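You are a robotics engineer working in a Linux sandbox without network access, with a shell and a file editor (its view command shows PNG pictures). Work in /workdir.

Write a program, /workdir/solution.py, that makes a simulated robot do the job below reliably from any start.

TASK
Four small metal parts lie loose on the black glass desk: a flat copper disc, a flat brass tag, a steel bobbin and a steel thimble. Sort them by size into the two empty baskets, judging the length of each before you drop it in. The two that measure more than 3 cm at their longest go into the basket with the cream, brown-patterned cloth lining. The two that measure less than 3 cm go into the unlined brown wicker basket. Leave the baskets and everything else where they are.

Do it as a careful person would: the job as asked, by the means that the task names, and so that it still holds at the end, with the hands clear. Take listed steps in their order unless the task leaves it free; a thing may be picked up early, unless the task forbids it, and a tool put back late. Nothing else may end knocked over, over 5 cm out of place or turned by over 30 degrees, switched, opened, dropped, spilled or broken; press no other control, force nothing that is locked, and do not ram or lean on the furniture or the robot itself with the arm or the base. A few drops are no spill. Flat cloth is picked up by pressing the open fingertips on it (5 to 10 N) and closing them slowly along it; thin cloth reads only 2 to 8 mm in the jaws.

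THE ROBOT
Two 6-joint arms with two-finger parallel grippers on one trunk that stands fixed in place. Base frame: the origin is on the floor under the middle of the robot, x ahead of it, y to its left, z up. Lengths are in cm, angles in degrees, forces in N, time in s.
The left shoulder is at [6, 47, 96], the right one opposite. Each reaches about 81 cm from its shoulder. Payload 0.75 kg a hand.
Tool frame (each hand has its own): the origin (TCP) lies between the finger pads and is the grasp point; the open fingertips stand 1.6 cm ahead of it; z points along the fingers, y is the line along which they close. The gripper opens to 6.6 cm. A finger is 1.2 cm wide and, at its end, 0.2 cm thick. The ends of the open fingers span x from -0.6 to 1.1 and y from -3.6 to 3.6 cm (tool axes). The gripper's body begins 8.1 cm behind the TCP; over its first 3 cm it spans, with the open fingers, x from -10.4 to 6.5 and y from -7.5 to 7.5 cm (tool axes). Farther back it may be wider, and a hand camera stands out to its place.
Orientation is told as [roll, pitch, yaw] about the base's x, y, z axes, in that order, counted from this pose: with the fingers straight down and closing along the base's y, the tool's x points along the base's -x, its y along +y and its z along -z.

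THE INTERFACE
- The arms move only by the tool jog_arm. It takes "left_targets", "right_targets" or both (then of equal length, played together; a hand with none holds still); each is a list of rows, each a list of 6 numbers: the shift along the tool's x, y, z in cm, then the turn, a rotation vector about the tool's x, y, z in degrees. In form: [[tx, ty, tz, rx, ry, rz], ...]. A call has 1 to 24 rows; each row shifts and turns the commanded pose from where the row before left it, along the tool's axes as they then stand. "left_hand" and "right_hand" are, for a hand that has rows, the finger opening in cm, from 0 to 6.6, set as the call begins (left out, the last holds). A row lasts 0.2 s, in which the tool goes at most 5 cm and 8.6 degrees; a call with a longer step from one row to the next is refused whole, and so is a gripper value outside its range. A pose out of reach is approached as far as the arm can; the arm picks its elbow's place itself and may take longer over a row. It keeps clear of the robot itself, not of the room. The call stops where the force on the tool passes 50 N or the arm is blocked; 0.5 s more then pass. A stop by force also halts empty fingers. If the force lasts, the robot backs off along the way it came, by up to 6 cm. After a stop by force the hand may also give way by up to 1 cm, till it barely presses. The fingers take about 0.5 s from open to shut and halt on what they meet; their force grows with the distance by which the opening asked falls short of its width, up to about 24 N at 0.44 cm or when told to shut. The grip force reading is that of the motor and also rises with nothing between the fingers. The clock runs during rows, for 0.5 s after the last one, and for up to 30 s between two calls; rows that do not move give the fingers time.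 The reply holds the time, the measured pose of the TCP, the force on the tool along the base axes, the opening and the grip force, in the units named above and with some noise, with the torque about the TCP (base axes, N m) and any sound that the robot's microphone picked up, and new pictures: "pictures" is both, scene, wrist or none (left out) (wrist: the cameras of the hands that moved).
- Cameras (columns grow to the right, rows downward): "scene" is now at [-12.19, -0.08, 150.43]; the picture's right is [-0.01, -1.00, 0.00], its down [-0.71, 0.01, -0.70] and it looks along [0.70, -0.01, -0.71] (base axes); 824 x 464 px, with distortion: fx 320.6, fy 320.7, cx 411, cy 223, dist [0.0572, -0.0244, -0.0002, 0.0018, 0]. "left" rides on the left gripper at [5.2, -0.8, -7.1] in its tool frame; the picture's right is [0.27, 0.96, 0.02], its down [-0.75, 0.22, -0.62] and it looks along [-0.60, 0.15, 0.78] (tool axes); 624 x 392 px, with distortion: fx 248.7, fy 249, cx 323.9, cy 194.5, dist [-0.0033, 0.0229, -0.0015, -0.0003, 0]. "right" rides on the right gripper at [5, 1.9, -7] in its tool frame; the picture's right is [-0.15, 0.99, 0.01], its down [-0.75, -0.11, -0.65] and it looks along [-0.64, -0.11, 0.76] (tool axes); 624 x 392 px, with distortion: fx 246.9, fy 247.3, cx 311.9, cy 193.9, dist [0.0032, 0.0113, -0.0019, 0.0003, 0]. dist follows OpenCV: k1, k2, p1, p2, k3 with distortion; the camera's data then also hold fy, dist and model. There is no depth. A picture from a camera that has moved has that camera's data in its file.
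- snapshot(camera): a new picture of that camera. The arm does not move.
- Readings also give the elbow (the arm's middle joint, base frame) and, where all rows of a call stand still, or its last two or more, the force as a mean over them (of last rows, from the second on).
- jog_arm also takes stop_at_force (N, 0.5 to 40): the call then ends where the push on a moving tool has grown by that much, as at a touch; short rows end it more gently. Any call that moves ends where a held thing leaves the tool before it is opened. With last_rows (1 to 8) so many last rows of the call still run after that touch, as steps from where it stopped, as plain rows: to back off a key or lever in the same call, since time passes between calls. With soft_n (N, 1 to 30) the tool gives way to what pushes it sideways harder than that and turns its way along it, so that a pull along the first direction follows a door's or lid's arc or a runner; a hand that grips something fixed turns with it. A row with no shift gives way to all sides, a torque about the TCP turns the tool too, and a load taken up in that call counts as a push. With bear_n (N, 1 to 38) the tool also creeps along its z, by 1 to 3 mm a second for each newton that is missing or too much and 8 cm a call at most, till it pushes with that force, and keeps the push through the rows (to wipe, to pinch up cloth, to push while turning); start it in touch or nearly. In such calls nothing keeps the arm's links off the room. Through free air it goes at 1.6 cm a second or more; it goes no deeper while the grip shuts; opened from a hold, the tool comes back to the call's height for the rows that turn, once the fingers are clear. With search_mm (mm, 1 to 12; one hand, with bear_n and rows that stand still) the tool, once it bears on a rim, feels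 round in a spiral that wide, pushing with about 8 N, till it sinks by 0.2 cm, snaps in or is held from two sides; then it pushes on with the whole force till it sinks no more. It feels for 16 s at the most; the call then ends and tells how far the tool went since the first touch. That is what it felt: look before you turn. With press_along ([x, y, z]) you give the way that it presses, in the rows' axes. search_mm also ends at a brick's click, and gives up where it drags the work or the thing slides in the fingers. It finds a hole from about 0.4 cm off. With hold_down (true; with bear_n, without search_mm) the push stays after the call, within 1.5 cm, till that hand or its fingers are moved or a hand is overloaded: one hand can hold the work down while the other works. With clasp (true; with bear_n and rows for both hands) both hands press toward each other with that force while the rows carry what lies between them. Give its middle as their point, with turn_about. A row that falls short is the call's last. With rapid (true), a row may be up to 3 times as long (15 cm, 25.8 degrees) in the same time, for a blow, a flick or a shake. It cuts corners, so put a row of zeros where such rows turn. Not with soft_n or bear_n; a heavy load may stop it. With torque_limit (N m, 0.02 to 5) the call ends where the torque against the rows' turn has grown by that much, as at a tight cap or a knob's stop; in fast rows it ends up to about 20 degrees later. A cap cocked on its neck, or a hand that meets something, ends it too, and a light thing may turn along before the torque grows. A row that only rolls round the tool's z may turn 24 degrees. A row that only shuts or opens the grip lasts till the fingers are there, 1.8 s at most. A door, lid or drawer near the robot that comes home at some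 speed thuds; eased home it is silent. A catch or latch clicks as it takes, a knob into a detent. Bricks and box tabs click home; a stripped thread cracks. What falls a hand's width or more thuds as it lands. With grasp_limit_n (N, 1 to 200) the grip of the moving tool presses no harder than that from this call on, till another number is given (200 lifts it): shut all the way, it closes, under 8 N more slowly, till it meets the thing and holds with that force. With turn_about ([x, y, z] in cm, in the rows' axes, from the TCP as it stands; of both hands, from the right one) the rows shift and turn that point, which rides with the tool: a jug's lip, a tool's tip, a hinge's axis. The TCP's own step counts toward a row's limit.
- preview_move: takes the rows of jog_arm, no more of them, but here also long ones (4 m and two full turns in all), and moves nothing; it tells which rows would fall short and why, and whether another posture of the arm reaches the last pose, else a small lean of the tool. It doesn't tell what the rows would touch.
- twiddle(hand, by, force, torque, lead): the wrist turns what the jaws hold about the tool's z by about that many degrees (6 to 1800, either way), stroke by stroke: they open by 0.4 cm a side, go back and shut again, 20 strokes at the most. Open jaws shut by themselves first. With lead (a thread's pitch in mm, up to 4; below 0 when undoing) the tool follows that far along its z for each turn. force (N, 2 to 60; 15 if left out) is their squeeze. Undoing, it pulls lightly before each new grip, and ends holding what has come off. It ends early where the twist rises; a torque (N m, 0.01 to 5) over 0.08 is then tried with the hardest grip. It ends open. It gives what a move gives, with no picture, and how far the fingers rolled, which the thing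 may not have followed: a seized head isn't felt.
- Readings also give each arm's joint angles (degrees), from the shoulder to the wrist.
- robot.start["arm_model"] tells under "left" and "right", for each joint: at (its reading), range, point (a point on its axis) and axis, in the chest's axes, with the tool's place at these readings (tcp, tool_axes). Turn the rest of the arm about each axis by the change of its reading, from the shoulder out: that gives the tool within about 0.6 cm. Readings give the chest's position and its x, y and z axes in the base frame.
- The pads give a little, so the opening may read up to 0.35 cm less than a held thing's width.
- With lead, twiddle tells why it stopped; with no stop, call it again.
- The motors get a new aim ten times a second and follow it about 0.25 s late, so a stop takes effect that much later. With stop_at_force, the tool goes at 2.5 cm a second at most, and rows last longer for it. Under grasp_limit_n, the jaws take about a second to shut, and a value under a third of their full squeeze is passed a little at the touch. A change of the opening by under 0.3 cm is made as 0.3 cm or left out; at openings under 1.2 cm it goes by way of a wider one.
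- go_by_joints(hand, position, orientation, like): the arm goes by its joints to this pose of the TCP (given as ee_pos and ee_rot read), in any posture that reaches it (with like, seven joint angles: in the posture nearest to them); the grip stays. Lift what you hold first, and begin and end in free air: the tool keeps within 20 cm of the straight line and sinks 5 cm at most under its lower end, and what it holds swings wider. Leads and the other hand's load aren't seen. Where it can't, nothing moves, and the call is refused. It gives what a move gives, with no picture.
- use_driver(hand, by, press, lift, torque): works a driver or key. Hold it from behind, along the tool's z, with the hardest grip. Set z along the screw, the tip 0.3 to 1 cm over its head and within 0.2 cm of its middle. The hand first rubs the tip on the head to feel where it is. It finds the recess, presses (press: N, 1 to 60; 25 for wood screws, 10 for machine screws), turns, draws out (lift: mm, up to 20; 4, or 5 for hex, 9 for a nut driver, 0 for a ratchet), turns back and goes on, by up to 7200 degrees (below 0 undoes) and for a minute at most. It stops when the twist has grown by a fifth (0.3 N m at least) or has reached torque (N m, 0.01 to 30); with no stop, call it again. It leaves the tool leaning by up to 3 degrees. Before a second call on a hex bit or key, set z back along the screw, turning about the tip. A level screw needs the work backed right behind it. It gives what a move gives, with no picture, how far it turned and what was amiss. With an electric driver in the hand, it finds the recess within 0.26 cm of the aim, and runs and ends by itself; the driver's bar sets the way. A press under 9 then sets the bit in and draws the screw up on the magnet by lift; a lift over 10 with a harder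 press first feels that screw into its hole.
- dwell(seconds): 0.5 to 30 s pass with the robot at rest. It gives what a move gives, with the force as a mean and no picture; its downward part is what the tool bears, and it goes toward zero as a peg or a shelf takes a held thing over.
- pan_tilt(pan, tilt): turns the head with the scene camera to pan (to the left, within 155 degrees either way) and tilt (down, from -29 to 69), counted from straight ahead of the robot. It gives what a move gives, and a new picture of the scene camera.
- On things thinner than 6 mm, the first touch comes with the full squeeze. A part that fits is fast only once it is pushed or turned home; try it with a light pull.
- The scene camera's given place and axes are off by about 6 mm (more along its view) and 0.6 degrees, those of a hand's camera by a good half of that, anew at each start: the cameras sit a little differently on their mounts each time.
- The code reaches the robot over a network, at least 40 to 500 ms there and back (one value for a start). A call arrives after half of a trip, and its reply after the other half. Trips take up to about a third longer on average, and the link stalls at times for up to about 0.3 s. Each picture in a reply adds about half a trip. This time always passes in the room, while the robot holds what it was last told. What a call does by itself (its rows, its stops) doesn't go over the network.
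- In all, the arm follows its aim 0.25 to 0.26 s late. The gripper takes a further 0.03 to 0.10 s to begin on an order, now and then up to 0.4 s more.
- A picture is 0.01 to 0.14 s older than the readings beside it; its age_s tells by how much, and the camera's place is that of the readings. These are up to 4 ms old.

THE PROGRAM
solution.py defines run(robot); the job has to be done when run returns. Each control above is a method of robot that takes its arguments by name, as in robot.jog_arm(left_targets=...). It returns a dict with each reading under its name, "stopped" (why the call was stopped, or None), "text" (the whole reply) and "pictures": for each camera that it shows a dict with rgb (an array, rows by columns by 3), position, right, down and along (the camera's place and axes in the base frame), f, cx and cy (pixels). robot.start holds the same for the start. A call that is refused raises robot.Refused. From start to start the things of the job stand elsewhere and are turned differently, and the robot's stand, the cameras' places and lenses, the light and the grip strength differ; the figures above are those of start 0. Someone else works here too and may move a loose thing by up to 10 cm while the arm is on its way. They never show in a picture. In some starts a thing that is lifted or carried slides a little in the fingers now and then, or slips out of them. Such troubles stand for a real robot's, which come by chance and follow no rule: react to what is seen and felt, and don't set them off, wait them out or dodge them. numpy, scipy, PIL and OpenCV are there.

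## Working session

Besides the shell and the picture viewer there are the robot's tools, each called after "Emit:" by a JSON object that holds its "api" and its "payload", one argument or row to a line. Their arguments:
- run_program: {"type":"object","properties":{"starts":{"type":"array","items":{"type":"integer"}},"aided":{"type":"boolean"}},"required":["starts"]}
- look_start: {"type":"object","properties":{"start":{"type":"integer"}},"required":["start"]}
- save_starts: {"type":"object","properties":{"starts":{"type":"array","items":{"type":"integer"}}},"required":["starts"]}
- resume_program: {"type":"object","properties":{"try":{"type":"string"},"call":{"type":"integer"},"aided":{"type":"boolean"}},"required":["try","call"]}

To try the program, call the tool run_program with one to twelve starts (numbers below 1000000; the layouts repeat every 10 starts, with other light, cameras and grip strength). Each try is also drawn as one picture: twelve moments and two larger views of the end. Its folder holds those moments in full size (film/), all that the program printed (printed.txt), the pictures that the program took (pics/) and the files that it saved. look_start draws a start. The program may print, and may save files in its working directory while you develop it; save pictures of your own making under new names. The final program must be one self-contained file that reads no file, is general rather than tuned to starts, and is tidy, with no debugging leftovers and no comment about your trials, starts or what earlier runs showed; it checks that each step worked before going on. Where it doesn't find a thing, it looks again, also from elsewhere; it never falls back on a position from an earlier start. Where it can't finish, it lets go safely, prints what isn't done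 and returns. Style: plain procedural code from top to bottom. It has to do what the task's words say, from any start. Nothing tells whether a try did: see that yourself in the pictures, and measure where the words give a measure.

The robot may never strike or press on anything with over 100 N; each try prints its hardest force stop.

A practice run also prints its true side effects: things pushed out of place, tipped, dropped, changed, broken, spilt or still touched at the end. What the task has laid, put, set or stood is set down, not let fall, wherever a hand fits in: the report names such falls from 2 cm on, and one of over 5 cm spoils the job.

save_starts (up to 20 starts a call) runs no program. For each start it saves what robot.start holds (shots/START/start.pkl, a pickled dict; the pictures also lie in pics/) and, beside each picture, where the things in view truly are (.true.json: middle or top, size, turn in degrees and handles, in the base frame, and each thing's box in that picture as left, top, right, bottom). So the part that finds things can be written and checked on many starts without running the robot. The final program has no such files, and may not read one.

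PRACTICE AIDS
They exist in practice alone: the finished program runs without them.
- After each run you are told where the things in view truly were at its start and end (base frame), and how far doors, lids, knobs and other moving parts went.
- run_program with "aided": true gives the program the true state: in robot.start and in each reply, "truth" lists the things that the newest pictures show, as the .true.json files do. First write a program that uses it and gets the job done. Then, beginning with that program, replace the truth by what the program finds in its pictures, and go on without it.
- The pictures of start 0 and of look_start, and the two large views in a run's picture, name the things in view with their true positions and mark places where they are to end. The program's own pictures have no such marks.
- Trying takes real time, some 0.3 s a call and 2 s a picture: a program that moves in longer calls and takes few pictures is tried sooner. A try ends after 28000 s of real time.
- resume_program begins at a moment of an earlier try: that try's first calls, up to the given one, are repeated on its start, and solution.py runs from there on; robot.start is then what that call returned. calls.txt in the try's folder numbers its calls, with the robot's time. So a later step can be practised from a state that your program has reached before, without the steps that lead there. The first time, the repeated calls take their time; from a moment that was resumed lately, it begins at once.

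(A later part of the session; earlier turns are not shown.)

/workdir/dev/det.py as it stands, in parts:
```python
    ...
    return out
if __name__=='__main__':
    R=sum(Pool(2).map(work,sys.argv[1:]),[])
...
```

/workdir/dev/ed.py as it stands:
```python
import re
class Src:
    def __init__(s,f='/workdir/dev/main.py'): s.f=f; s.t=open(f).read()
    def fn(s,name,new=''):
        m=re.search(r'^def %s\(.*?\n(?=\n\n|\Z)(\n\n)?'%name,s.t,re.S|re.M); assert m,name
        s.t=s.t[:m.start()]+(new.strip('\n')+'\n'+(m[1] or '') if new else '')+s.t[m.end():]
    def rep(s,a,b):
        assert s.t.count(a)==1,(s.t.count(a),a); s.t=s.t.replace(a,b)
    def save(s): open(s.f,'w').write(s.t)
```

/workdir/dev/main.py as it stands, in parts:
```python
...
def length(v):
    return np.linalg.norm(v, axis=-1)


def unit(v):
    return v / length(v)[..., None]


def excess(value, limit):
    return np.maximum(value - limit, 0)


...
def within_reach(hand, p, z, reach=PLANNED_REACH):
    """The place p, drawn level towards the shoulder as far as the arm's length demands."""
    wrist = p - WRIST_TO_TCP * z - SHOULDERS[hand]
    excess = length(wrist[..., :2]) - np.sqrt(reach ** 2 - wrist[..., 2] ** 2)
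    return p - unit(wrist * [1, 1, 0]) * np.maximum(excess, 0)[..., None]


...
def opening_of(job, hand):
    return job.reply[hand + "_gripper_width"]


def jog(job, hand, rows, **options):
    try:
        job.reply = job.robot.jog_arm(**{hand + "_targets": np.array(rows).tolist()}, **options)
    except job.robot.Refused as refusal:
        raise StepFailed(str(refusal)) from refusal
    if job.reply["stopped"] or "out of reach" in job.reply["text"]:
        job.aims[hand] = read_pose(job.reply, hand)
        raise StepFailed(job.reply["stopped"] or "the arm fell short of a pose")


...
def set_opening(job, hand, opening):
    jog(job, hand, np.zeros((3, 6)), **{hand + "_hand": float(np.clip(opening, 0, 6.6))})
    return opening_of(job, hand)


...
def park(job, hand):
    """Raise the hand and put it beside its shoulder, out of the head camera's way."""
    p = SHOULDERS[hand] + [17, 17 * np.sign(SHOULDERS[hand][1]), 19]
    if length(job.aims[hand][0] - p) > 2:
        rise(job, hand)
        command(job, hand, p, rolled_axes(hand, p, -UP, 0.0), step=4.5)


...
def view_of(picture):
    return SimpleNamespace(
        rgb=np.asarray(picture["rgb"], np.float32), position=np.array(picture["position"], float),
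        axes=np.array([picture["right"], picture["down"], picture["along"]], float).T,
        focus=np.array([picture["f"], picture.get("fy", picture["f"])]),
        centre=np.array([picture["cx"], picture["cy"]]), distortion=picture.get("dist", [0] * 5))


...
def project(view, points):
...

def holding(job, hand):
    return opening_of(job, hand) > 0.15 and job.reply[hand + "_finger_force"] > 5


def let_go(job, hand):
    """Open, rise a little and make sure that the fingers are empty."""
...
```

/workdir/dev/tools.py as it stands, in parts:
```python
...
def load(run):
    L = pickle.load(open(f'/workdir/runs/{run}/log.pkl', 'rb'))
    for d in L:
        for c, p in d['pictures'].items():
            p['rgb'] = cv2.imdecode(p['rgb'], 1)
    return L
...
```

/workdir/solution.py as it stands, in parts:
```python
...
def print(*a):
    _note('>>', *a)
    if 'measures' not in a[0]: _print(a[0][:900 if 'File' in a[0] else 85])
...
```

Emit:
{"api": "run_program", "payload": {
  "starts": [106,107,113,123,133,116,117,118,112,115],
  "aided": true
}}

```text
start 106: the program ran to its end; ended at 341 s after 172 calls; force stops 0; side effects: none; picture: runs/019_start106/film.png
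truly, at the start (base frame, cm): thimble middle [51.4, 40.6, 79.6], turned 145.0 degrees; wicker basket middle [64.1, 20.2, 84.4], turned -97.0 degrees; steel bobbin middle [30.9, 48.8, 79.2], turned -162.0 degrees; brass fob middle [51.5, 51.6, 78.8], turned -129.0 degrees; lined basket middle [65.8, 68.4, 83.0], turned -178.0 degrees; copper disc middle [41.4, 72.6, 78.7], turned -40.0 degrees
truly, at the end (base frame, cm): wicker basket middle [64.1, 20.2, 84.4], turned -97.0 degrees; steel bobbin middle [61.4, 22.2, 79.6], turned 19.0 degrees; brass fob middle [68.3, 71.5, 79.2], turned -135.0 degrees; lined basket middle [65.8, 68.4, 83.0], turned -178.0 degrees
Looking again: the part no longer shows where it was.
173 calls 74 pics

start 107: the program ran to its end; ended at 489 s after 208 calls; force stops 0; side effects: none; picture: runs/019_start107/film.png
truly, at the start (base frame, cm): thimble middle [55.9, 14.4, 79.5], turned -99.0 degrees; wicker basket middle [59.1, -15.1, 84.2], turned -62.0 degrees; steel bobbin middle [39.4, -11.9, 79.1], turned -1.0 degrees; brass fob middle [43.1, 3.5, 78.7], turned 23.0 degrees; lined basket middle [60.9, 32.2, 82.7], turned 137.0 degrees; copper disc middle [40.5, 13.0, 78.6], turned 51.0 degrees
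truly, at the end (base frame, cm): wicker basket middle [59.1, -15.1, 84.2], turned -62.0 degrees; brass fob middle [61.6, 31.8, 79.1], turned 48.0 degrees; lined basket middle [60.9, 32.2, 82.7], turned 137.0 degrees; copper disc middle [60.6, 30.2, 79.4], turned -70.0 degrees
Looking again: the part no longer shows where it was.
209 calls 84 pics

start 113: the program ran to its end; ended at 536 s after 285 calls; force stops 0; side effects: none; picture: runs/019_start113/film.png
truly, at the start (base frame, cm): thimble middle [66.4, 18.6, 80.0], turned 118.0 degrees; wicker basket middle [63.3, -15.7, 84.6], turned -21.0 degrees; steel bobbin middle [41.1, 18.5, 79.4], turned -54.0 degrees; brass fob middle [44.8, 8.9, 79.0], turned 22.0 degrees; lined basket middle [63.9, 30.4, 83.1], turned 2.0 degrees; copper disc middle [47.3, 32.8, 78.9], turned 114.0 degrees
truly, at the end (base frame, cm): thimble middle [61.6, -19.5, 80.0], turned 21.0 degrees; wicker basket middle [63.3, -15.7, 84.6], turned -21.0 degrees; lined basket middle [63.9, 30.4, 83.1], turned 2.0 degrees; copper disc middle [66.1, 31.1, 79.3], turned -155.0 degrees
286 calls 109 pics

start 123: the program ran to its end; ended at 622 s after 301 calls; force stops 0; side effects: none; picture: runs/019_start123/film.png
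truly, at the start (base frame, cm): thimble middle [66.4, 18.6, 80.0], turned 118.0 degrees; wicker basket middle [63.3, -15.7, 84.6], turned -21.0 degrees; steel bobbin middle [41.1, 18.4, 79.4], turned -54.0 degrees; brass fob middle [44.8, 8.9, 79.0], turned 22.0 degrees; lined basket middle [63.9, 30.4, 83.1], turned 2.0 degrees; copper disc middle [47.3, 32.8, 78.9], turned 114.0 degrees
truly, at the end (base frame, cm): thimble middle [62.8, -14.5, 80.0], turned 118.0 degrees; wicker basket middle [63.3, -15.7, 84.6], turned -21.0 degrees; steel bobbin middle [56.8, -15.7, 79.8], turned -4.0 degrees; lined basket middle [63.9, 30.4, 83.1], turned 2.0 degrees; copper disc middle [62.7, 32.2, 79.7], turned -159.0 degrees
302 calls 118 pics

start 133: the program ran to its end; ended at 564 s after 287 calls; force stops 0; side effects: none; picture: runs/019_start133/film.png
truly, at the start (base frame, cm): thimble middle [66.4, 18.6, 80.0], turned 118.0 degrees; wicker basket middle [63.3, -15.7, 84.6], turned -21.0 degrees; steel bobbin middle [41.1, 18.4, 79.4], turned -54.0 degrees; brass fob middle [44.8, 8.9, 79.0], turned 22.0 degrees; lined basket middle [63.9, 30.4, 83.1], turned 2.0 degrees; copper disc middle [47.3, 32.8, 78.9], turned 114.0 degrees
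truly, at the end (base frame, cm): thimble middle [67.6, -21.2, 80.0], turned 111.0 degrees; wicker basket middle [63.3, -15.7, 84.6], turned -21.0 degrees; brass fob middle [64.6, 31.1, 79.4], turned 93.0 degrees; lined basket middle [63.9, 30.4, 83.1], turned 2.0 degrees; copper disc middle [62.0, 32.0, 79.6], turned -162.0 degrees
288 calls 112 pics

start 116: the program ran to its end; ended at 348 s after 156 calls; force stops 0; side effects: none; picture: runs/019_start116/film.png
truly, at the start (base frame, cm): thimble middle [51.4, 40.6, 79.6], turned 145.0 degrees; wicker basket middle [64.1, 20.2, 84.4], turned -97.0 degrees; steel bobbin middle [30.9, 48.8, 79.2], turned -162.0 degrees; brass fob middle [51.5, 51.6, 78.8], turned -129.0 degrees; lined basket middle [65.8, 68.4, 83.0], turned -178.0 degrees; copper disc middle [41.4, 72.6, 78.7], turned -40.0 degrees
truly, at the end (base frame, cm): thimble middle [57.3, 18.2, 79.8], turned 141.0 degrees; wicker basket middle [64.1, 20.2, 84.4], turned -97.0 degrees; lined basket middle [65.8, 68.4, 83.0], turned -178.0 degrees
157 calls 66 pics

start 117: the program ran to its end; ended at 420 s after 200 calls; force stops 0; side effects: none; picture: runs/019_start117/film.png
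truly, at the start (base frame, cm): thimble middle [55.9, 14.4, 79.5], turned -99.0 degrees; wicker basket middle [59.1, -15.1, 84.2], turned -62.0 degrees; steel bobbin middle [39.4, -11.9, 79.1], turned -1.0 degrees; brass fob middle [43.1, 3.5, 78.7], turned 23.0 degrees; lined basket middle [60.9, 32.2, 82.7], turned 137.0 degrees; copper disc middle [40.5, 13.0, 78.6], turned 51.0 degrees
truly, at the end (base frame, cm): thimble middle [58.6, -20.5, 79.7], turned -145.0 degrees; wicker basket middle [59.1, -15.1, 84.2], turned -62.0 degrees; steel bobbin middle [63.3, -17.4, 79.5], turned -14.0 degrees; brass fob middle [60.9, 31.3, 79.1], turned -135.0 degrees; lined basket middle [60.9, 32.2, 82.7], turned 137.0 degrees
201 calls 78 pics

start 118: the program ran to its end; ended at 588 s after 281 calls; force stops 0; side effects: none; picture: runs/019_start118/film.png
truly, at the start (base frame, cm): thimble middle [66.0, 12.5, 79.2], turned 104.0 degrees; wicker basket middle [67.3, -9.5, 83.6], turned 39.0 degrees; steel bobbin middle [43.5, 1.8, 78.7], turned -17.0 degrees; brass fob middle [55.6, 16.6, 78.3], turned -91.0 degrees; lined basket middle [69.3, 28.1, 82.1], turned -96.0 degrees; copper disc middle [61.8, 9.4, 78.3], turned -122.0 degrees
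truly, at the end (base frame, cm): wicker basket middle [67.3, -9.5, 83.6], turned 39.0 degrees; steel bobbin middle [65.9, -5.0, 79.1], turned 121.0 degrees; lined basket middle [69.3, 28.1, 82.1], turned -96.0 degrees; copper disc middle [67.3, 28.2, 78.9], turned 71.0 degrees
Carrying was broken off: stopped in row 6 (left hand): the held thing left the tool; 
Looking again: the fingers did not close on the part.
282 calls 120 pics

start 112: the program ran to its end; ended at 1009 s after 365 calls; force stops 0; side effects: none; picture: runs/019_start112/film.png
truly, at the start (base frame, cm): thimble middle [63.5, 6.3, 79.6], turned -172.0 degrees; wicker basket middle [64.1, -10.2, 84.6], turned 10.0 degrees; steel bobbin middle [41.1, -7.2, 79.2], turned -139.0 degrees; brass fob middle [44.3, -0.1, 78.8], turned -166.0 degrees; lined basket middle [66.1, 23.7, 83.0], turned -45.0 degrees; copper disc middle [46.7, 24.6, 78.7], turned 84.0 degrees
truly, at the end (base frame, cm): thimble middle [70.9, -10.0, 79.8], turned 56.0 degrees; wicker basket middle [64.1, -10.2, 84.6], turned 10.0 degrees; steel bobbin middle [68.5, -12.8, 79.6], turned 75.0 degrees; brass fob middle [71.5, 21.4, 79.2], turned -18.0 degrees; lined basket middle [66.1, 23.7, 83.0], turned -45.0 degrees; copper disc middle [61.3, 25.9, 79.2], turned -173.0 degrees
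Carrying was broken off: stopped in row 7 (left hand): the held thing left the tool; 
Carrying was broken off: stopped in row 7 (left hand): the held thing left the tool; 
Not done: only 1 of 2 parts are known to be in the lined basket.
366 calls 173 pics

start 115: the program ran to its end; ended at 527 s after 226 calls; force stops 0; side effects: none; picture: runs/019_start115/film.png
truly, at the start (base frame, cm): thimble middle [62.3, 3.7, 78.6], turned 76.0 degrees; wicker basket middle [73.8, -15.0, 83.1], turned -44.0 degrees; steel bobbin middle [42.3, 2.2, 78.0], turned -166.0 degrees; brass fob middle [52.5, 27.4, 77.6], turned 72.0 degrees; lined basket middle [73.2, 31.3, 81.6], turned -168.0 degrees; copper disc middle [62.2, 8.8, 77.6], turned -10.0 degrees
truly, at the end (base frame, cm): wicker basket middle [73.8, -15.0, 83.1], turned -44.0 degrees; brass fob middle [71.9, 30.9, 78.1], turned -161.0 degrees; lined basket middle [73.2, 31.3, 81.6], turned -168.0 degrees; copper disc middle [71.2, 30.6, 78.4], turned -126.0 degrees
Carrying was broken off: stopped in row 7 (left hand): the held thing left the tool; 
Looking again: the part no longer shows where it was.
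Looking again: the fingers did not close on the part.
227 calls 102 pics
```

```bash
cd /workdir/dev; grep -v "sight\|  cal\|release\|false shape" ../runs/019_start112/notes.txt | cut -c1-190 | head -110
```

```text
  3 head l [ 1.1 -0.3] q0.84 w [ 0.  -0.4] q0.91
  9 inspect right [44.5  -0.25] brass fob [0.27 0.35] 6.17 2.91 0 True l [1.1 0.1] q0.84 w [-0.  -0.1] q0.91
  9   grasp left [-166.   12.    0.] True gap 2.90 price 1.00 t 0.09
  9   grasp right [-166.   12.    0.] True gap 2.92 price 0.71 t 0.09
 18 inspect left [44.57  0.25] brass fob [0.2  0.39] 6.15 2.82 2 True l [0.9 0. ] q0.84 w [-0.3  0. ] q0.91
 18 >> A part measures 6.1 cm, so it belongs in the lined basket.
 18   grasp left [-165.   12.    0.] True gap 2.73 price 1.23 t 0.15
 33   touch [ 0.05 -0.16  0.93] [-0.9  0.4  0.3] [-4.7, 3.6, 11.9]
 34 PICKED 2.51 32.40
 39    TRUE MOVE put_in_basket brass fob [70.0, 22.9, 90.2] [71.5, 21.4, 79.2] [6.0, 2.6, 0.4] -18.00
 39    STOP put_in_basket stopped in row 7 (left hand): the held thing left the tool; the commanded pose i
 39 >> Carrying was broken off: stopped in row 7 (left hand): the held thing left the tool; the commanded pose is now the measured one.
 44 head l [ 1.2 -0.2] q0.85 w [ 0.1 -0.3] q0.91
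 49 inspect left [65.5  6.5] thimble [0.42 0.27] 2.00 2.00 0 True l [ 1.  -0.2] q0.85 w [-0.1 -0.1] q0.91
 49   grasp left [147.  46. -18.] True gap 0.29 price 27.09 t 0.24
 49   grasp right [-122.   50.   20.] False gap -1.39 price 164.89 t 0.25
 49 >> A part measures 2.0 cm, so it belongs in the wicker basket.
 49   grasp left [147.  46. -18.] True gap 0.29 price 27.09 t 0.24
 49   DRAG left [ 0.49 -0.31 -0.81] [-0.54  0.63 -0.56] [-9.92  3.93  0.  ] gap 1.04 t 0.55
 66   touch [ 0.23 -0.17  0.82] [ 0.6 -0.1  0.1] [-19.4, 14.0, 7.5]
 82    TRUE MOVE locate_baskets thimble [63.5, 6.3, 79.6] [53.2, 10.6, 79.6] [2.0, 2.0, 2.1] -172.00
 82 head l [ 1.  -0.2] q0.85 w [-0.  -0.1] q0.90
 88 inspect left [53.98 10.52] thimble [0.16 0.23] 2.06 2.06 0 False l [ 0.8 -0.2] q0.85 w [-0.2 -0.1] q0.90
 88   grasp left [173.  11.   0.] True gap 3.01 price 0.31 t 0.16
 88   grasp right [ 54. -50. -20.] True gap 0.87 price 20.84 t 0.21
 88 >> A part measures 2.1 cm, so it belongs in the wicker basket.
 88   grasp left [173.  11.   0.] True gap 3.01 price 0.31 t 0.17
102   touch [ 0.03 -0.11  0.21] [-0.   0.2  0.1] [-7.3, 6.2, 9.2]
103 PICKED 1.75 33.50
115   touch [ 0.04 -0.02  0.09] [-0.  -0.1  0.2] [1.6, -2.3, 11.6]
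119 RELAYED [array([43.5,  1.5])]
125    TRUE MOVE locate_baskets thimble [43.3, 1.6, 91.4] [43.3, 1.5, 79.6] [2.0, 2.0, 2.1] 173.00
125 head l [ 0.8 -0.2] q0.85 w [-0.2 -0.1] q0.91
130 inspect left [43.5  1.5] thimble [0.35 0.04] 1.92 1.92 0 True l [ 0.9 -0.3] q0.85 w [-0.2 -0.1] q0.91
130   grasp left [98.  9. -1.] True gap 3.12 price 0.34 t 0.15
130   grasp right [-147.   15.   -0.] True gap 4.80 price 0.52 t 0.15
139 inspect right [43.65  1.54] thimble [0.43 0.21] 1.91 1.81 0 True l [ 1.  -0.1] q0.85 w [-0. -0.] q0.91
139 >> A part measures 1.9 cm, so it belongs in the wicker basket.
139   grasp right [-146.   16.   -0.] True gap 4.94 price 0.38 t 0.15
152   touch [-0.07 -0.06  0.17] [-0.  -0.2 -0.1] [-15.3, -20.0, 7.2]
153 PICKED 1.75 32.90
164 PUT {'lined': 1, 'wicker': 1}
169    TRUE MOVE locate_baskets thimble [61.8, -15.9, 89.7] [68.4, -13.0, 79.9] [2.0, 2.0, 2.1] -72.00
169 head l [ 1.1 -0. ] q0.85 w [ 0.1 -0. ] q0.91
175 inspect left [47.5  24.75] copper disc [0.17 0.21] 3.69 3.62 0 True l [ 0.4 -0.1] q0.85 w [-0.2  0.1] q0.91
175   grasp left [-15.  -1.   0.] True gap 2.93 price 0.51 t 0.08
175   grasp right [ 60. -50.   0.] False gap 1.21 price 249.96 t 0.17
175 >> A part measures 3.7 cm, so it belongs in the lined basket.
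175   grasp left [-15.  -1.   0.] True gap 2.93 price 0.51 t 0.08
188   touch [-0.04  0.01  0.1 ] [0.1 0.  0.4] [-2.5, 1.0, 10.4]
189 PICKED 3.38 32.40
192    STOP put_in_basket stopped in row 7 (left hand): the held thing left the tool; the commanded pose i
192 >> Carrying was broken off: stopped in row 7 (left hand): the held thing left the tool; the commanded pose is now the measured one.
195    TRUE MOVE locate_baskets copper disc [46.7, 24.6, 78.7] [61.3, 25.9, 79.2] [3.6, 3.6, 0.3] -173.00
195 head l [ 0.6 -0.2] q0.85 w [ 0.  -0.1] q0.91
196 inspect left [59.09 28.29] None
203 inspect right [41.75 -7.25] steel bobbin [0.39 0.06] 2.21 2.21 0 True l [ 0.7 -0.1] q0.85 w [0.2 0. ] q0.91
203   grasp left [105.  19.  -1.] True gap 4.42 price 0.85 t 0.18
203   grasp right [145.   7.  -0.] True gap 5.99 price 0.24 t 0.08
203 >> A part measures 2.2 cm, so it belongs in the wicker basket.
203   grasp right [145.   7.  -0.] True gap 5.99 price 0.24 t 0.07
217   touch [0.16 0.02 0.06] [0.4 0.2 0.1] [3.3, 4.4, 8.9]
218 PICKED 1.90 32.80
228 PUT {'lined': 1, 'wicker': 2}
233    TRUE MOVE locate_baskets thimble [68.4, -13.0, 79.9] [70.9, -10.0, 79.8] [2.0, 2.0, 2.1] 56.00
233    TRUE MOVE locate_baskets steel bobbin [62.2, -15.0, 89.4] [68.5, -12.8, 79.6] [2.1, 2.1, 1.2] 75.00
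233 head l [ 0.7 -0.1] q0.85 w [0.2 0.1] q0.91
234 inspect left [50.   34.25] None
238 inspect right [ 81.75 -36.25] None
240 inspect left [46.   30.75] None
242 inspect right [ 72.5  -34.25] None
244 inspect left [38.5  26.25] None
246 inspect left [51.75 29.5 ] None
248 inspect right [ 35.   -25.75] None
250 inspect left [42.  30.5] None
251 inspect left [66.  6.] None
252 inspect left [63.  13.5] None
253 inspect left [58.5  3. ] None
254 inspect left [73.5  9. ] None
256 inspect left [55.5 10.5] None
257 inspect left [57.  19.5] None
258 inspect left [51.  0.] None
259 inspect left [48.   7.5] None
263 inspect right [54.  -7.5] None
267 inspect left [49.5 16.5] None
270 inspect right [43.5 -3. ] None
273 inspect left [42.  13.5] None
274 inspect left [40.5  4.5] None
278 inspect right [ 55.5 -16.5] None
279 inspect right [ 46.5 -10.5] None
286   not on desk [60.9  35.81] copper disc [-0.4   9.91]
290 inspect left [66. 36.] None
292 inspect right [ 63. -24.] None
293 inspect right [ 48.  -19.5] None
294 inspect right [37.5 -9. ] None
295 inspect right [ 40.5 -16.5] None
296 inspect right [ 54.  -25.5] None
297 inspect right [ 60.  -31.5] None
298 inspect right [ 45. -27.] None
300 head l [ 0.7 -0.1] q0.85 w [0.2 0.1] q0.91
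301 inspect left [50.   34.25] None
305 inspect right [ 81.75 -36.25] None
306 inspect right [ 72.5  -34.25] None
310 inspect left [46.   30.75] None
311 inspect left [38.5  26.25] None
312 inspect left [51.75 29.5 ] None
313 inspect left [42.  30.5] None
315 inspect right [ 35. -26.] None
317 inspect left [66.   7.5] None
318 inspect left [58.5  4.5] None
```

View /workdir/runs/019_start112/film.png

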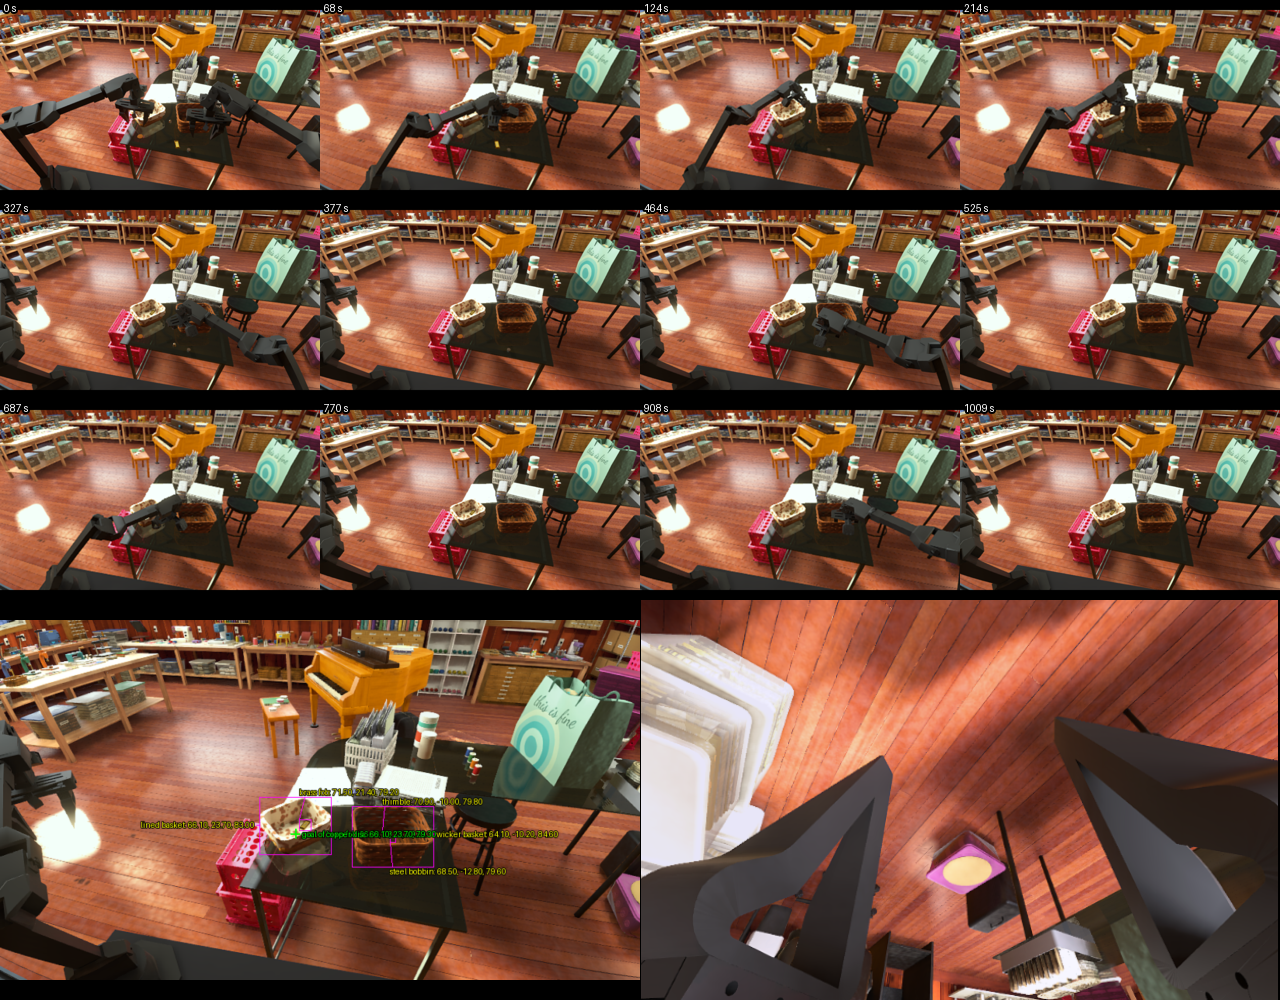

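```bash
cd /workdir/dev; cat > /tmp/e.py <<'EOF'
from ed import *
s=Src()
s.rep('''    excess = length(wrist[..., :2]) - np.sqrt(reach ** 2 - wrist[..., 2] ** 2)
    return p - unit(wrist * [1, 1, 0]) * np.maximum(excess, 0)[..., None]
''','''    too_far = excess(length(wrist[..., :2]), np.sqrt(reach ** 2 - wrist[..., 2] ** 2))
    return p - unit(wrist * [1, 1, 0]) * too_far[..., None]
''')
s.rep('''def holding(job, hand):
    return opening_of(job, hand) > 0.15 and job.reply[hand + "_finger_force"] > 5


''','')
s.rep('''def jog(job, hand, rows, **options):''','''def holding(job, hand):
    return opening_of(job, hand) > 0.15 and job.reply[hand + "_finger_force"] > 5


def jog(job, hand, rows, **options):''')
s.rep('''    """Raise the hand and put it beside its shoulder, out of the head camera's way."""
''','''    """Raise the hand, empty, and put it beside its shoulder, out of the head camera's way."""
    if holding(job, hand):
        set_opening(job, hand, opening_of(job, hand) + 1.8)
''')
s.save()
EOF
PYTHONPATH=. python /tmp/e.py; awk 'length>120' main.py; python - <<'EOF'
import ast,re
src=open('/workdir/dev/main.py').read(); t=ast.parse(src)
for n in t.body:
    names=[n.name] if isinstance(n,(ast.FunctionDef,ast.ClassDef)) else [x.id for tt in getattr(n,'targets',[]) for x in ast.walk(tt) if isinstance(x,ast.Name)]
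    for nm in names:
        if len(re.findall(r'\b'+nm+r'\b',src))<2: print('unused',nm)
import pickle,glob
# does an open, empty hand ever read as holding?
for f in sorted(glob.glob('/workdir/runs/019*/log.pkl')):
    L=pickle.load(open(f,'rb'))
    print(f[-20:], max(d[h+'_finger_force'] for d in L for h in ('left','right') if d[h+'_gripper_width']>6.0))
EOF
cp main.py ../solution.py; wc -l ../solution.py
```

```text
unused run
019_start106/log.pkl 0.2
019_start107/log.pkl 0.2
019_start112/log.pkl 0.3
019_start113/log.pkl 0.3
019_start115/log.pkl 0.3
019_start116/log.pkl 0.2
019_start117/log.pkl 0.2
019_start118/log.pkl 0.3
019_start123/log.pkl 0.3
019_start133/log.pkl 0.3
1185 ../solution.py
```

Emit:
{"api": "run_program", "payload": {
  "starts": [200,201,202,203,204,205,206,207,208,209]
}}

```text
start 200: the program ran to its end; ended at 280 s after 154 calls; force stops 0; side effects: none; picture: runs/020_start200/film.png
truly, at the start (base frame, cm): thimble middle [53.8, -1.1, 79.3], turned 122.0 degrees; wicker basket middle [66.0, -12.0, 83.9], turned 179.0 degrees; steel bobbin middle [39.0, 6.1, 78.7], turned 23.0 degrees; brass fob middle [35.9, 28.4, 78.3], turned -2.0 degrees; lined basket middle [60.0, 28.3, 82.4], turned -103.0 degrees; copper disc middle [46.4, 8.4, 78.3], turned -78.0 degrees
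truly, at the end (base frame, cm): thimble middle [60.5, -13.8, 79.4], turned 73.0 degrees; wicker basket middle [66.0, -12.0, 83.9], turned 179.0 degrees; steel bobbin middle [71.0, -13.8, 79.1], turned 130.0 degrees; lined basket middle [60.0, 28.3, 82.4], turned -103.0 degrees; copper disc middle [61.6, 28.3, 79.1], turned -123.0 degrees
A part measures 5.9 cm, so it belongs in the lined basket.
A part measures 2.2 cm, so it belongs in the wicker basket.
A part measures 3.6 cm, so it belongs in the lined basket.
A part measures 2.1 cm, so it belongs in the wicker basket.

start 201: the program ran to its end; ended at 467 s after 208 calls; force stops 0; side effects: none; picture: runs/020_start201/film.png
truly, at the start (base frame, cm): thimble middle [61.7, 3.7, 79.6], turned -70.0 degrees; wicker basket middle [62.4, -15.3, 84.5], turned -19.0 degrees; steel bobbin middle [49.1, 4.8, 79.1], turned -12.0 degrees; brass fob middle [42.7, 17.2, 78.7], turned 88.0 degrees; lined basket middle [77.3, 28.8, 83.0], turned -178.0 degrees; copper disc middle [50.2, 21.4, 78.7], turned 42.0 degrees
truly, at the end (base frame, cm): wicker basket middle [62.4, -15.3, 84.5], turned -19.0 degrees; steel bobbin middle [69.2, -14.4, 79.5], turned 112.0 degrees; brass fob middle [73.5, 28.9, 79.2], turned -145.0 degrees; lined basket middle [77.3, 28.8, 83.0], turned -178.0 degrees
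A part measures 6.1 cm, so it belongs in the lined basket.
A part measures 2.1 cm, so it belongs in the wicker basket.
A part measures 2.2 cm, so it belongs in the wicker basket.
A part measures 2.2 cm, so it belongs in the wicker basket.
A part measures 3.7 cm, so it belongs in the lined basket.

start 202: the program ran to its end; ended at 543 s after 253 calls; force stops 0; side effects: none; picture: runs/020_start202/film.png
truly, at the start (base frame, cm): thimble middle [63.5, 6.3, 79.6], turned -172.0 degrees; wicker basket middle [64.1, -10.2, 84.6], turned 10.0 degrees; steel bobbin middle [41.1, -7.2, 79.2], turned -139.0 degrees; brass fob middle [44.3, -0.1, 78.8], turned -166.0 degrees; lined basket middle [66.1, 23.8, 83.0], turned -45.0 degrees; copper disc middle [46.7, 24.6, 78.7], turned 84.0 degrees
truly, at the end (base frame, cm): thimble middle [67.4, -9.5, 79.9], turned -29.0 degrees; wicker basket middle [64.1, -10.2, 84.6], turned 10.0 degrees; brass fob middle [70.0, 24.4, 79.2], turned -3.0 degrees; lined basket middle [66.1, 23.8, 83.0], turned -45.0 degrees; copper disc middle [63.5, 25.9, 79.2], turned -128.0 degrees
A part measures 6.2 cm, so it belongs in the lined basket.
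A part measures 2.0 cm, so it belongs in the wicker basket.
A part measures 2.0 cm, so it belongs in the wicker basket.
A part measures 1.9 cm, so it belongs in the wicker basket.
A part measures 3.6 cm, so it belongs in the lined basket.
A part measures 2.2 cm, so it belongs in the wicker basket.

start 203: the program ran to its end; ended at 629 s after 311 calls; force stops 0; side effects: none; picture: runs/020_start203/film.png
truly, at the start (base frame, cm): thimble middle [66.4, 18.6, 80.0], turned 118.0 degrees; wicker basket middle [63.3, -15.7, 84.6], turned -21.0 degrees; steel bobbin middle [41.1, 18.4, 79.4], turned -54.0 degrees; brass fob middle [44.8, 8.9, 79.0], turned 22.0 degrees; lined basket middle [63.9, 30.4, 83.1], turned 2.0 degrees; copper disc middle [47.3, 32.8, 78.9], turned 114.0 degrees
truly, at the end (base frame, cm): thimble middle [60.4, -16.7, 80.0], turned -108.0 degrees; wicker basket middle [63.2, -15.7, 84.6], turned -21.0 degrees; lined basket middle [63.9, 30.4, 83.1], turned 2.0 degrees; copper disc middle [64.3, 27.9, 79.6], turned 175.0 degrees
A part measures 6.2 cm, so it belongs in the lined basket.
A part measures 2.2 cm, so it belongs in the wicker basket.
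A part measures 2.2 cm, so it belongs in the wicker basket.
A part measures 3.7 cm, so it belongs in the lined basket.
Looking again: the part no longer shows where it was.
A part measures 3.6 cm, so it belongs in the lined basket.
A part measures 2.1 cm, so it belongs in the wicker basket.
A part measures 2.1 cm, so it belongs in the wicker basket.
A part measures 2.1 cm, so it belongs in the wicker basket.

start 204: the program ran to its end; ended at 449 s after 221 calls; force stops 0; side effects: none; picture: runs/020_start204/film.png
truly, at the start (base frame, cm): thimble middle [63.3, 5.5, 78.7], turned 86.0 degrees; wicker basket middle [61.9, -17.5, 83.6], turned 90.0 degrees; steel bobbin middle [38.5, 0.6, 78.2], turned 180.0 degrees; brass fob middle [49.9, 16.6, 77.8], turned 36.0 degrees; lined basket middle [71.2, 20.8, 82.1], turned 179.0 degrees; copper disc middle [52.5, 1.3, 77.8], turned 138.0 degrees
truly, at the end (base frame, cm): thimble middle [63.2, -12.0, 79.2], turned -68.0 degrees; wicker basket middle [61.9, -17.5, 83.6], turned 90.0 degrees; steel bobbin middle [64.5, -19.4, 78.6], turned 124.0 degrees; brass fob middle [67.9, 20.7, 78.3], turned -172.0 degrees; lined basket middle [71.2, 20.8, 82.1], turned 179.0 degrees; copper disc middle [67.9, 20.4, 78.6], turned 13.0 degrees
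A part measures 6.1 cm, so it belongs in the lined basket.
A part measures 2.2 cm, so it belongs in the wicker basket.
Looking again: the part no longer shows where it was.
A part measures 2.3 cm, so it belongs in the wicker basket.
A part measures 3.6 cm, so it belongs in the lined basket.
A part measures 2.1 cm, so it belongs in the wicker basket.
A part measures 2.1 cm, so it belongs in the wicker basket.

start 205: the program ran to its end; ended at 930 s after 372 calls; force stops 0; side effects: none; picture: runs/020_start205/film.png
truly, at the start (base frame, cm): thimble middle [62.3, 3.7, 78.6], turned 76.0 degrees; wicker basket middle [73.8, -15.0, 83.1], turned -44.0 degrees; steel bobbin middle [42.3, 2.2, 78.0], turned -166.0 degrees; brass fob middle [52.5, 27.4, 77.6], turned 72.0 degrees; lined basket middle [73.2, 31.3, 81.6], turned -168.0 degrees; copper disc middle [62.2, 8.8, 77.6], turned -10.0 degrees
truly, at the end (base frame, cm): wicker basket middle [73.8, -15.0, 83.1], turned -44.0 degrees; lined basket middle [73.3, 31.3, 81.6], turned -168.0 degrees
A part measures 6.1 cm, so it belongs in the lined basket.
Looking again: the part no longer shows where it was.
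A part measures 2.3 cm, so it belongs in the wicker basket.
A part measures 2.0 cm, so it belongs in the wicker basket.
A part measures 2.1 cm, so it belongs in the wicker basket.
A part measures 3.6 cm, so it belongs in the lined basket.
Carrying was broken off: stopped in row 18 (left hand): the held thing left the tool; the commanded pose is now the measured one.
A part measures 6.1 cm, so it belongs in the lined basket.
A part measures 6.1 cm, so it belongs in the lined basket.
Carrying was broken off: stopped in row 10 (left hand): the held thing left the tool; the commanded pose is now the measured one.
A part measures 6.0 cm, so it belongs in the lined basket.
Carrying was broken off: stopped in row 7 (left hand): the held thing left the tool; the commanded pose is now the measured one.
A part measures 6.0 cm, so it belongs in the lined basket.
Carrying was broken off: stopped in row 5 (left hand): the held thing left the tool; the commanded pose is now the measured one.

start 206: the program ran to its end; ended at 314 s after 154 calls; force stops 0; side effects: none; picture: runs/020_start206/film.png
truly, at the start (base frame, cm): thimble middle [51.4, 40.6, 79.6], turned 145.0 degrees; wicker basket middle [64.1, 20.2, 84.4], turned -97.0 degrees; steel bobbin middle [30.9, 48.8, 79.2], turned -162.0 degrees; brass fob middle [51.5, 51.6, 78.8], turned -129.0 degrees; lined basket middle [65.8, 68.4, 83.0], turned -178.0 degrees; copper disc middle [41.4, 72.6, 78.7], turned -40.0 degrees
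truly, at the end (base frame, cm): wicker basket middle [64.1, 20.2, 84.4], turned -97.0 degrees; steel bobbin middle [68.5, 13.5, 79.6], turned 11.0 degrees; brass fob middle [64.5, 69.6, 79.5], turned 172.0 degrees; lined basket middle [65.8, 68.4, 82.9], turned -178.0 degrees
A part measures 3.7 cm, so it belongs in the lined basket.
A part measures 6.1 cm, so it belongs in the lined basket.
A part measures 1.9 cm, so it belongs in the wicker basket.
A part measures 2.3 cm, so it belongs in the wicker basket.

start 207: the program ran to its end; ended at 437 s after 197 calls; force stops 0; side effects: none; picture: runs/020_start207/film.png
truly, at the start (base frame, cm): thimble middle [55.9, 14.4, 79.5], turned -99.0 degrees; wicker basket middle [59.1, -15.1, 84.2], turned -62.0 degrees; steel bobbin middle [39.4, -11.9, 79.1], turned -1.0 degrees; brass fob middle [43.1, 3.5, 78.7], turned 23.0 degrees; lined basket middle [60.9, 32.2, 82.7], turned 137.0 degrees; copper disc middle [40.5, 13.0, 78.6], turned 51.0 degrees
truly, at the end (base frame, cm): thimble middle [57.4, -18.6, 79.9], turned -88.0 degrees; wicker basket middle [59.1, -15.1, 84.2], turned -62.0 degrees; brass fob middle [60.1, 33.0, 79.1], turned 44.0 degrees; lined basket middle [60.9, 32.2, 82.7], turned 137.0 degrees; copper disc middle [62.8, 32.0, 79.2], turned 119.0 degrees
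A part measures 6.1 cm, so it belongs in the lined basket.
A part measures 2.2 cm, so it belongs in the wicker basket.
A part measures 3.6 cm, so it belongs in the lined basket.
A part measures 1.9 cm, so it belongs in the wicker basket.
A part measures 1.7 cm, so it belongs in the wicker basket.

start 208: the program ran to its end; ended at 472 s after 214 calls; force stops 0; side effects: none; picture: runs/020_start208/film.png
truly, at the start (base frame, cm): thimble middle [66.0, 12.4, 79.2], turned 104.0 degrees; wicker basket middle [67.2, -9.5, 83.6], turned 39.0 degrees; steel bobbin middle [43.5, 1.8, 78.7], turned -17.0 degrees; brass fob middle [55.6, 16.6, 78.3], turned -91.0 degrees; lined basket middle [69.3, 28.1, 82.1], turned -96.0 degrees; copper disc middle [61.8, 9.4, 78.3], turned -122.0 degrees
truly, at the end (base frame, cm): wicker basket middle [67.3, -9.5, 83.6], turned 39.0 degrees; lined basket middle [69.3, 28.1, 82.1], turned -96.0 degrees; copper disc middle [68.4, 28.8, 79.0], turned 65.0 degrees
A part measures 6.2 cm, so it belongs in the lined basket.
A part measures 2.3 cm, so it belongs in the wicker basket.
A part measures 2.0 cm, so it belongs in the wicker basket.
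A part measures 1.8 cm, so it belongs in the wicker basket.
A part measures 3.6 cm, so it belongs in the lined basket.

start 209: the program ran to its end; ended at 345 s after 161 calls; force stops 0; side effects: none; picture: runs/020_start209/film.png
truly, at the start (base frame, cm): thimble middle [52.8, 0.4, 79.4], turned 122.0 degrees; wicker basket middle [55.9, -18.6, 84.0], turned 26.0 degrees; steel bobbin middle [32.2, -14.3, 78.8], turned -100.0 degrees; brass fob middle [42.3, 11.6, 78.4], turned -54.0 degrees; lined basket middle [61.7, 21.5, 82.5], turned -146.0 degrees; copper disc middle [36.0, 3.8, 78.3], turned -63.0 degrees
truly, at the end (base frame, cm): thimble middle [61.2, -16.0, 79.4], turned 108.0 degrees; wicker basket middle [55.9, -18.6, 84.0], turned 26.0 degrees; steel bobbin middle [57.8, -17.1, 79.2], turned -171.0 degrees; brass fob middle [62.6, 22.7, 78.8], turned 118.0 degrees; lined basket middle [61.7, 21.5, 82.5], turned -146.0 degrees; copper disc middle [61.4, 23.6, 79.2], turned 56.0 degrees
A part measures 6.1 cm, so it belongs in the lined basket.
A part measures 2.3 cm, so it belongs in the wicker basket.
A part measures 3.7 cm, so it belongs in the lined basket.
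A part measures 1.8 cm, so it belongs in the wicker basket.
```

View /workdir/runs/020_start205/film.png

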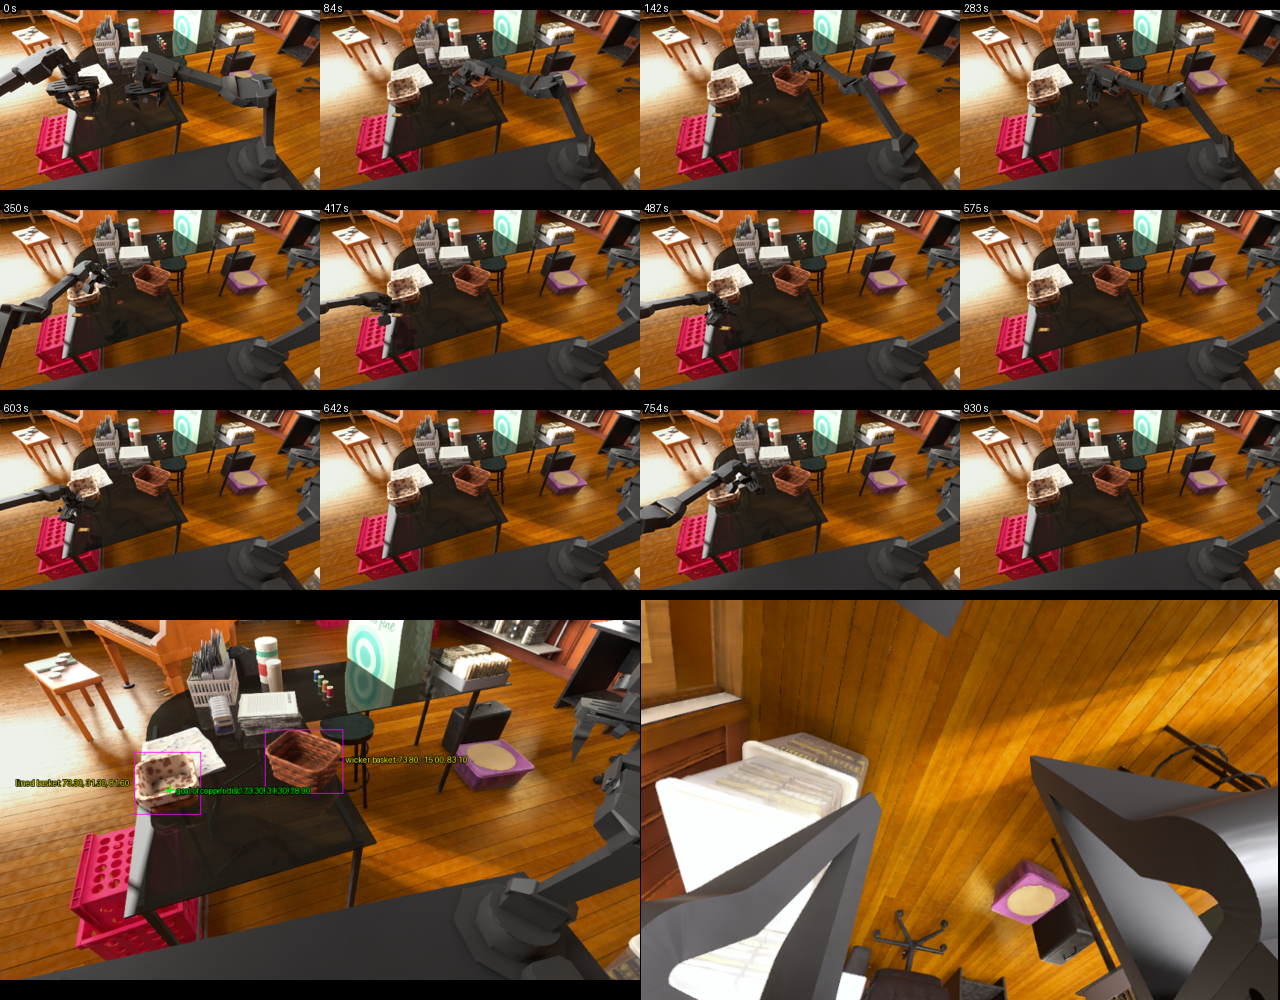

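```bash
cd /workdir/runs/020_start205; ls; ls film; ls pics | wc -l; head -5 calls.txt | cut -c1-300; grep -n -B4 -A1 "left the tool" calls.txt | cut -c1-260; tail -5 calls.txt | cut -c1-200
```

```text
calls.txt
film
film.png
pics
printed.txt
solution.py
00_0s.png
01_84s.png
02_142s.png
03_283s.png
04_350s.png
05_417s.png
06_487s.png
07_575s.png
08_603s.png
09_642s.png
10_754s.png
11_930s.png
338
1 3.2 s jog_arm
2 7.1 s jog_arm
3 8.3 s pan_tilt
4 14.7 s jog_arm
5 16.6 s jog_arm
368 917.3 s jog_arm
369 922.0 s jog_arm
370 924.1 s jog_arm
371 926.8 s jog_arm
372 930.2 s jog_arm
```

```bash
cd /workdir/runs/020_start205; ls pics | grep png | tr '\n' ' '; cat pics/$(ls pics | grep left.json | tail -1)
```

```text
000_left.png 000_right.png 000_scene.png 004_scene.png 005_left.png 007_left.png 008_left.png 009_scene.png 010_left.png 017_left.png 017_scene.png 018_left.png 018_scene.png 019_left.png 019_scene.png 026_scene.png 027_left.png 029_left.png 030_left.png 031_scene.png 032_left.png 040_right.png 041_right.png 042_right.png 043_scene.png 044_right.png 050_right.png 050_scene.png 051_right.png 051_scene.png 052_right.png 052_scene.png 073_scene.png 074_scene.png 083_scene.png 085_left.png 087_left.png 088_left.png 089_scene.png 090_left.png 097_left.png 097_scene.png 098_left.png 098_scene.png 099_left.png 099_scene.png 112_scene.png 132_scene.png 133_left.png 134_left.png 135_left.png 136_scene.png 137_left.png 141_right.png 143_right.png 144_right.png 145_scene.png 146_right.png 151_right.png 151_scene.png 152_right.png 152_scene.png 153_right.png 153_scene.png 164_scene.png 165_scene.png 173_scene.png 174_left.png 175_left.png 176_left.png 177_scene.png 178_left.png 183_left.png 183_scene.png 184_left.png 184_scene.png 185_left.png 185_scene.png 200_scene.png 202_left.png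 203_left.png 204_left.png 205_scene.png 206_left.png 211_left.png 211_scene.png 212_left.png 212_scene.png 213_left.png 213_scene.png 240_scene.png 241_left.png 242_left.png 243_left.png 244_scene.png 245_left.png 250_left.png 250_scene.png 251_left.png 251_scene.png 252_left.png 252_scene.png 270_scene.png 271_left.png 272_left.png 273_left.png 274_scene.png 275_left.png 280_left.png 280_scene.png 281_left.png 281_scene.png 282_left.png 282_scene.png 296_scene.png 297_left.png 298_left.png 299_left.png 300_scene.png 301_left.png 306_left.png 306_scene.png 307_left.png 307_scene.png 308_left.png 308_scene.png 320_scene.png 321_scene.png 326_scene.png 327_left.png 328_left.png 329_left.png 331_right.png 334_left.png 336_left.png 337_left.png 339_right.png 341_left.png 342_left.png 343_left.png 344_left.png 345_left.png 346_left.png 348_left.png 351_right.png 353_right.png 358_left.png 360_left.png 361_left.png 362_left.png 365_right.png 367_left.png 370_right.png 371_right.png 373_left.png 374_left.png 376_right.png 378_left.png 382_right.png 385_left.png 387_right.png 389_left.png 391_right.png 394_left.png 396_right.png 398_left.png 400_right.png 401_right.png 402_right.png {"position": [38.53, 21.61, 105.31], "right": [0.2106, 0.9775, -0.0129], "down": [0.9574, -0.2036, 0.2046], "along": [0.1974, -0.0555, -0.9788], "f": 286.8, "cx": 314.8, "cy": 198.9, "fy": 285.9, "dist": [-0.0333, -0.0003, 0.0007, -0.001, 0], "model": "radial", "age_s": 0.035}
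```

```bash
cd /workdir/dev; cat > inb.py <<'EOF'
import sys,json,glob,cv2,numpy as np
from main import *
# usage: inb.py RUN x y z [first]  -> crops of the pictures that look steepest into a basket
def crops(run,c,first=0,n=4,half=14):
    out=[]
    for f in sorted(glob.glob(f'/workdir/runs/{run}/pics/*.png')):
        k=int(f.split('/')[-1][:3])
        if k<first: continue
        d=json.load(open(f[:-4]+'.json')); d['rgb']=cv2.imread(f); v=view_of(d)
        px=project(v,c); h,w=v.rgb.shape[:2]
        if not(20<px[0]<w-20 and 10<px[1]<h-20): continue
        out.append((unit(v.position-c)[2],f,px,v.focus[0]*half/length(v.position-c)))
    T=[]
    for s,f,px,r in sorted(out,key=lambda o:-o[0])[:n]:
        im=cv2.imread(f); k=200/r
        t=cv2.warpAffine(im,np.array([[k,0,200-k*px[0]],[0,k,200-k*px[1]]]),(400,400),flags=cv2.INTER_CUBIC)
        cv2.putText(t,run[4:]+' '+f.split('/')[-1]+' %.2f'%s,(4,16),0,.5,(0,255,0),1); T.append(t)
    return T+[np.zeros((400,400,3),np.uint8)]*(n-len(T))
if __name__=='__main__':
    rows=[]
    for a in sys.argv[1:]:
        run,x,y,first=a.split(':'); rows.append(np.hstack(crops(run,np.array([float(x),float(y),80.]),int(first))))
    cv2.imwrite('a.png',np.vstack(rows))
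EOF
python inb.py 020_start205:73.3:31.3:326 020_start205:73.8:-15:326
```

```text
(no output)
```

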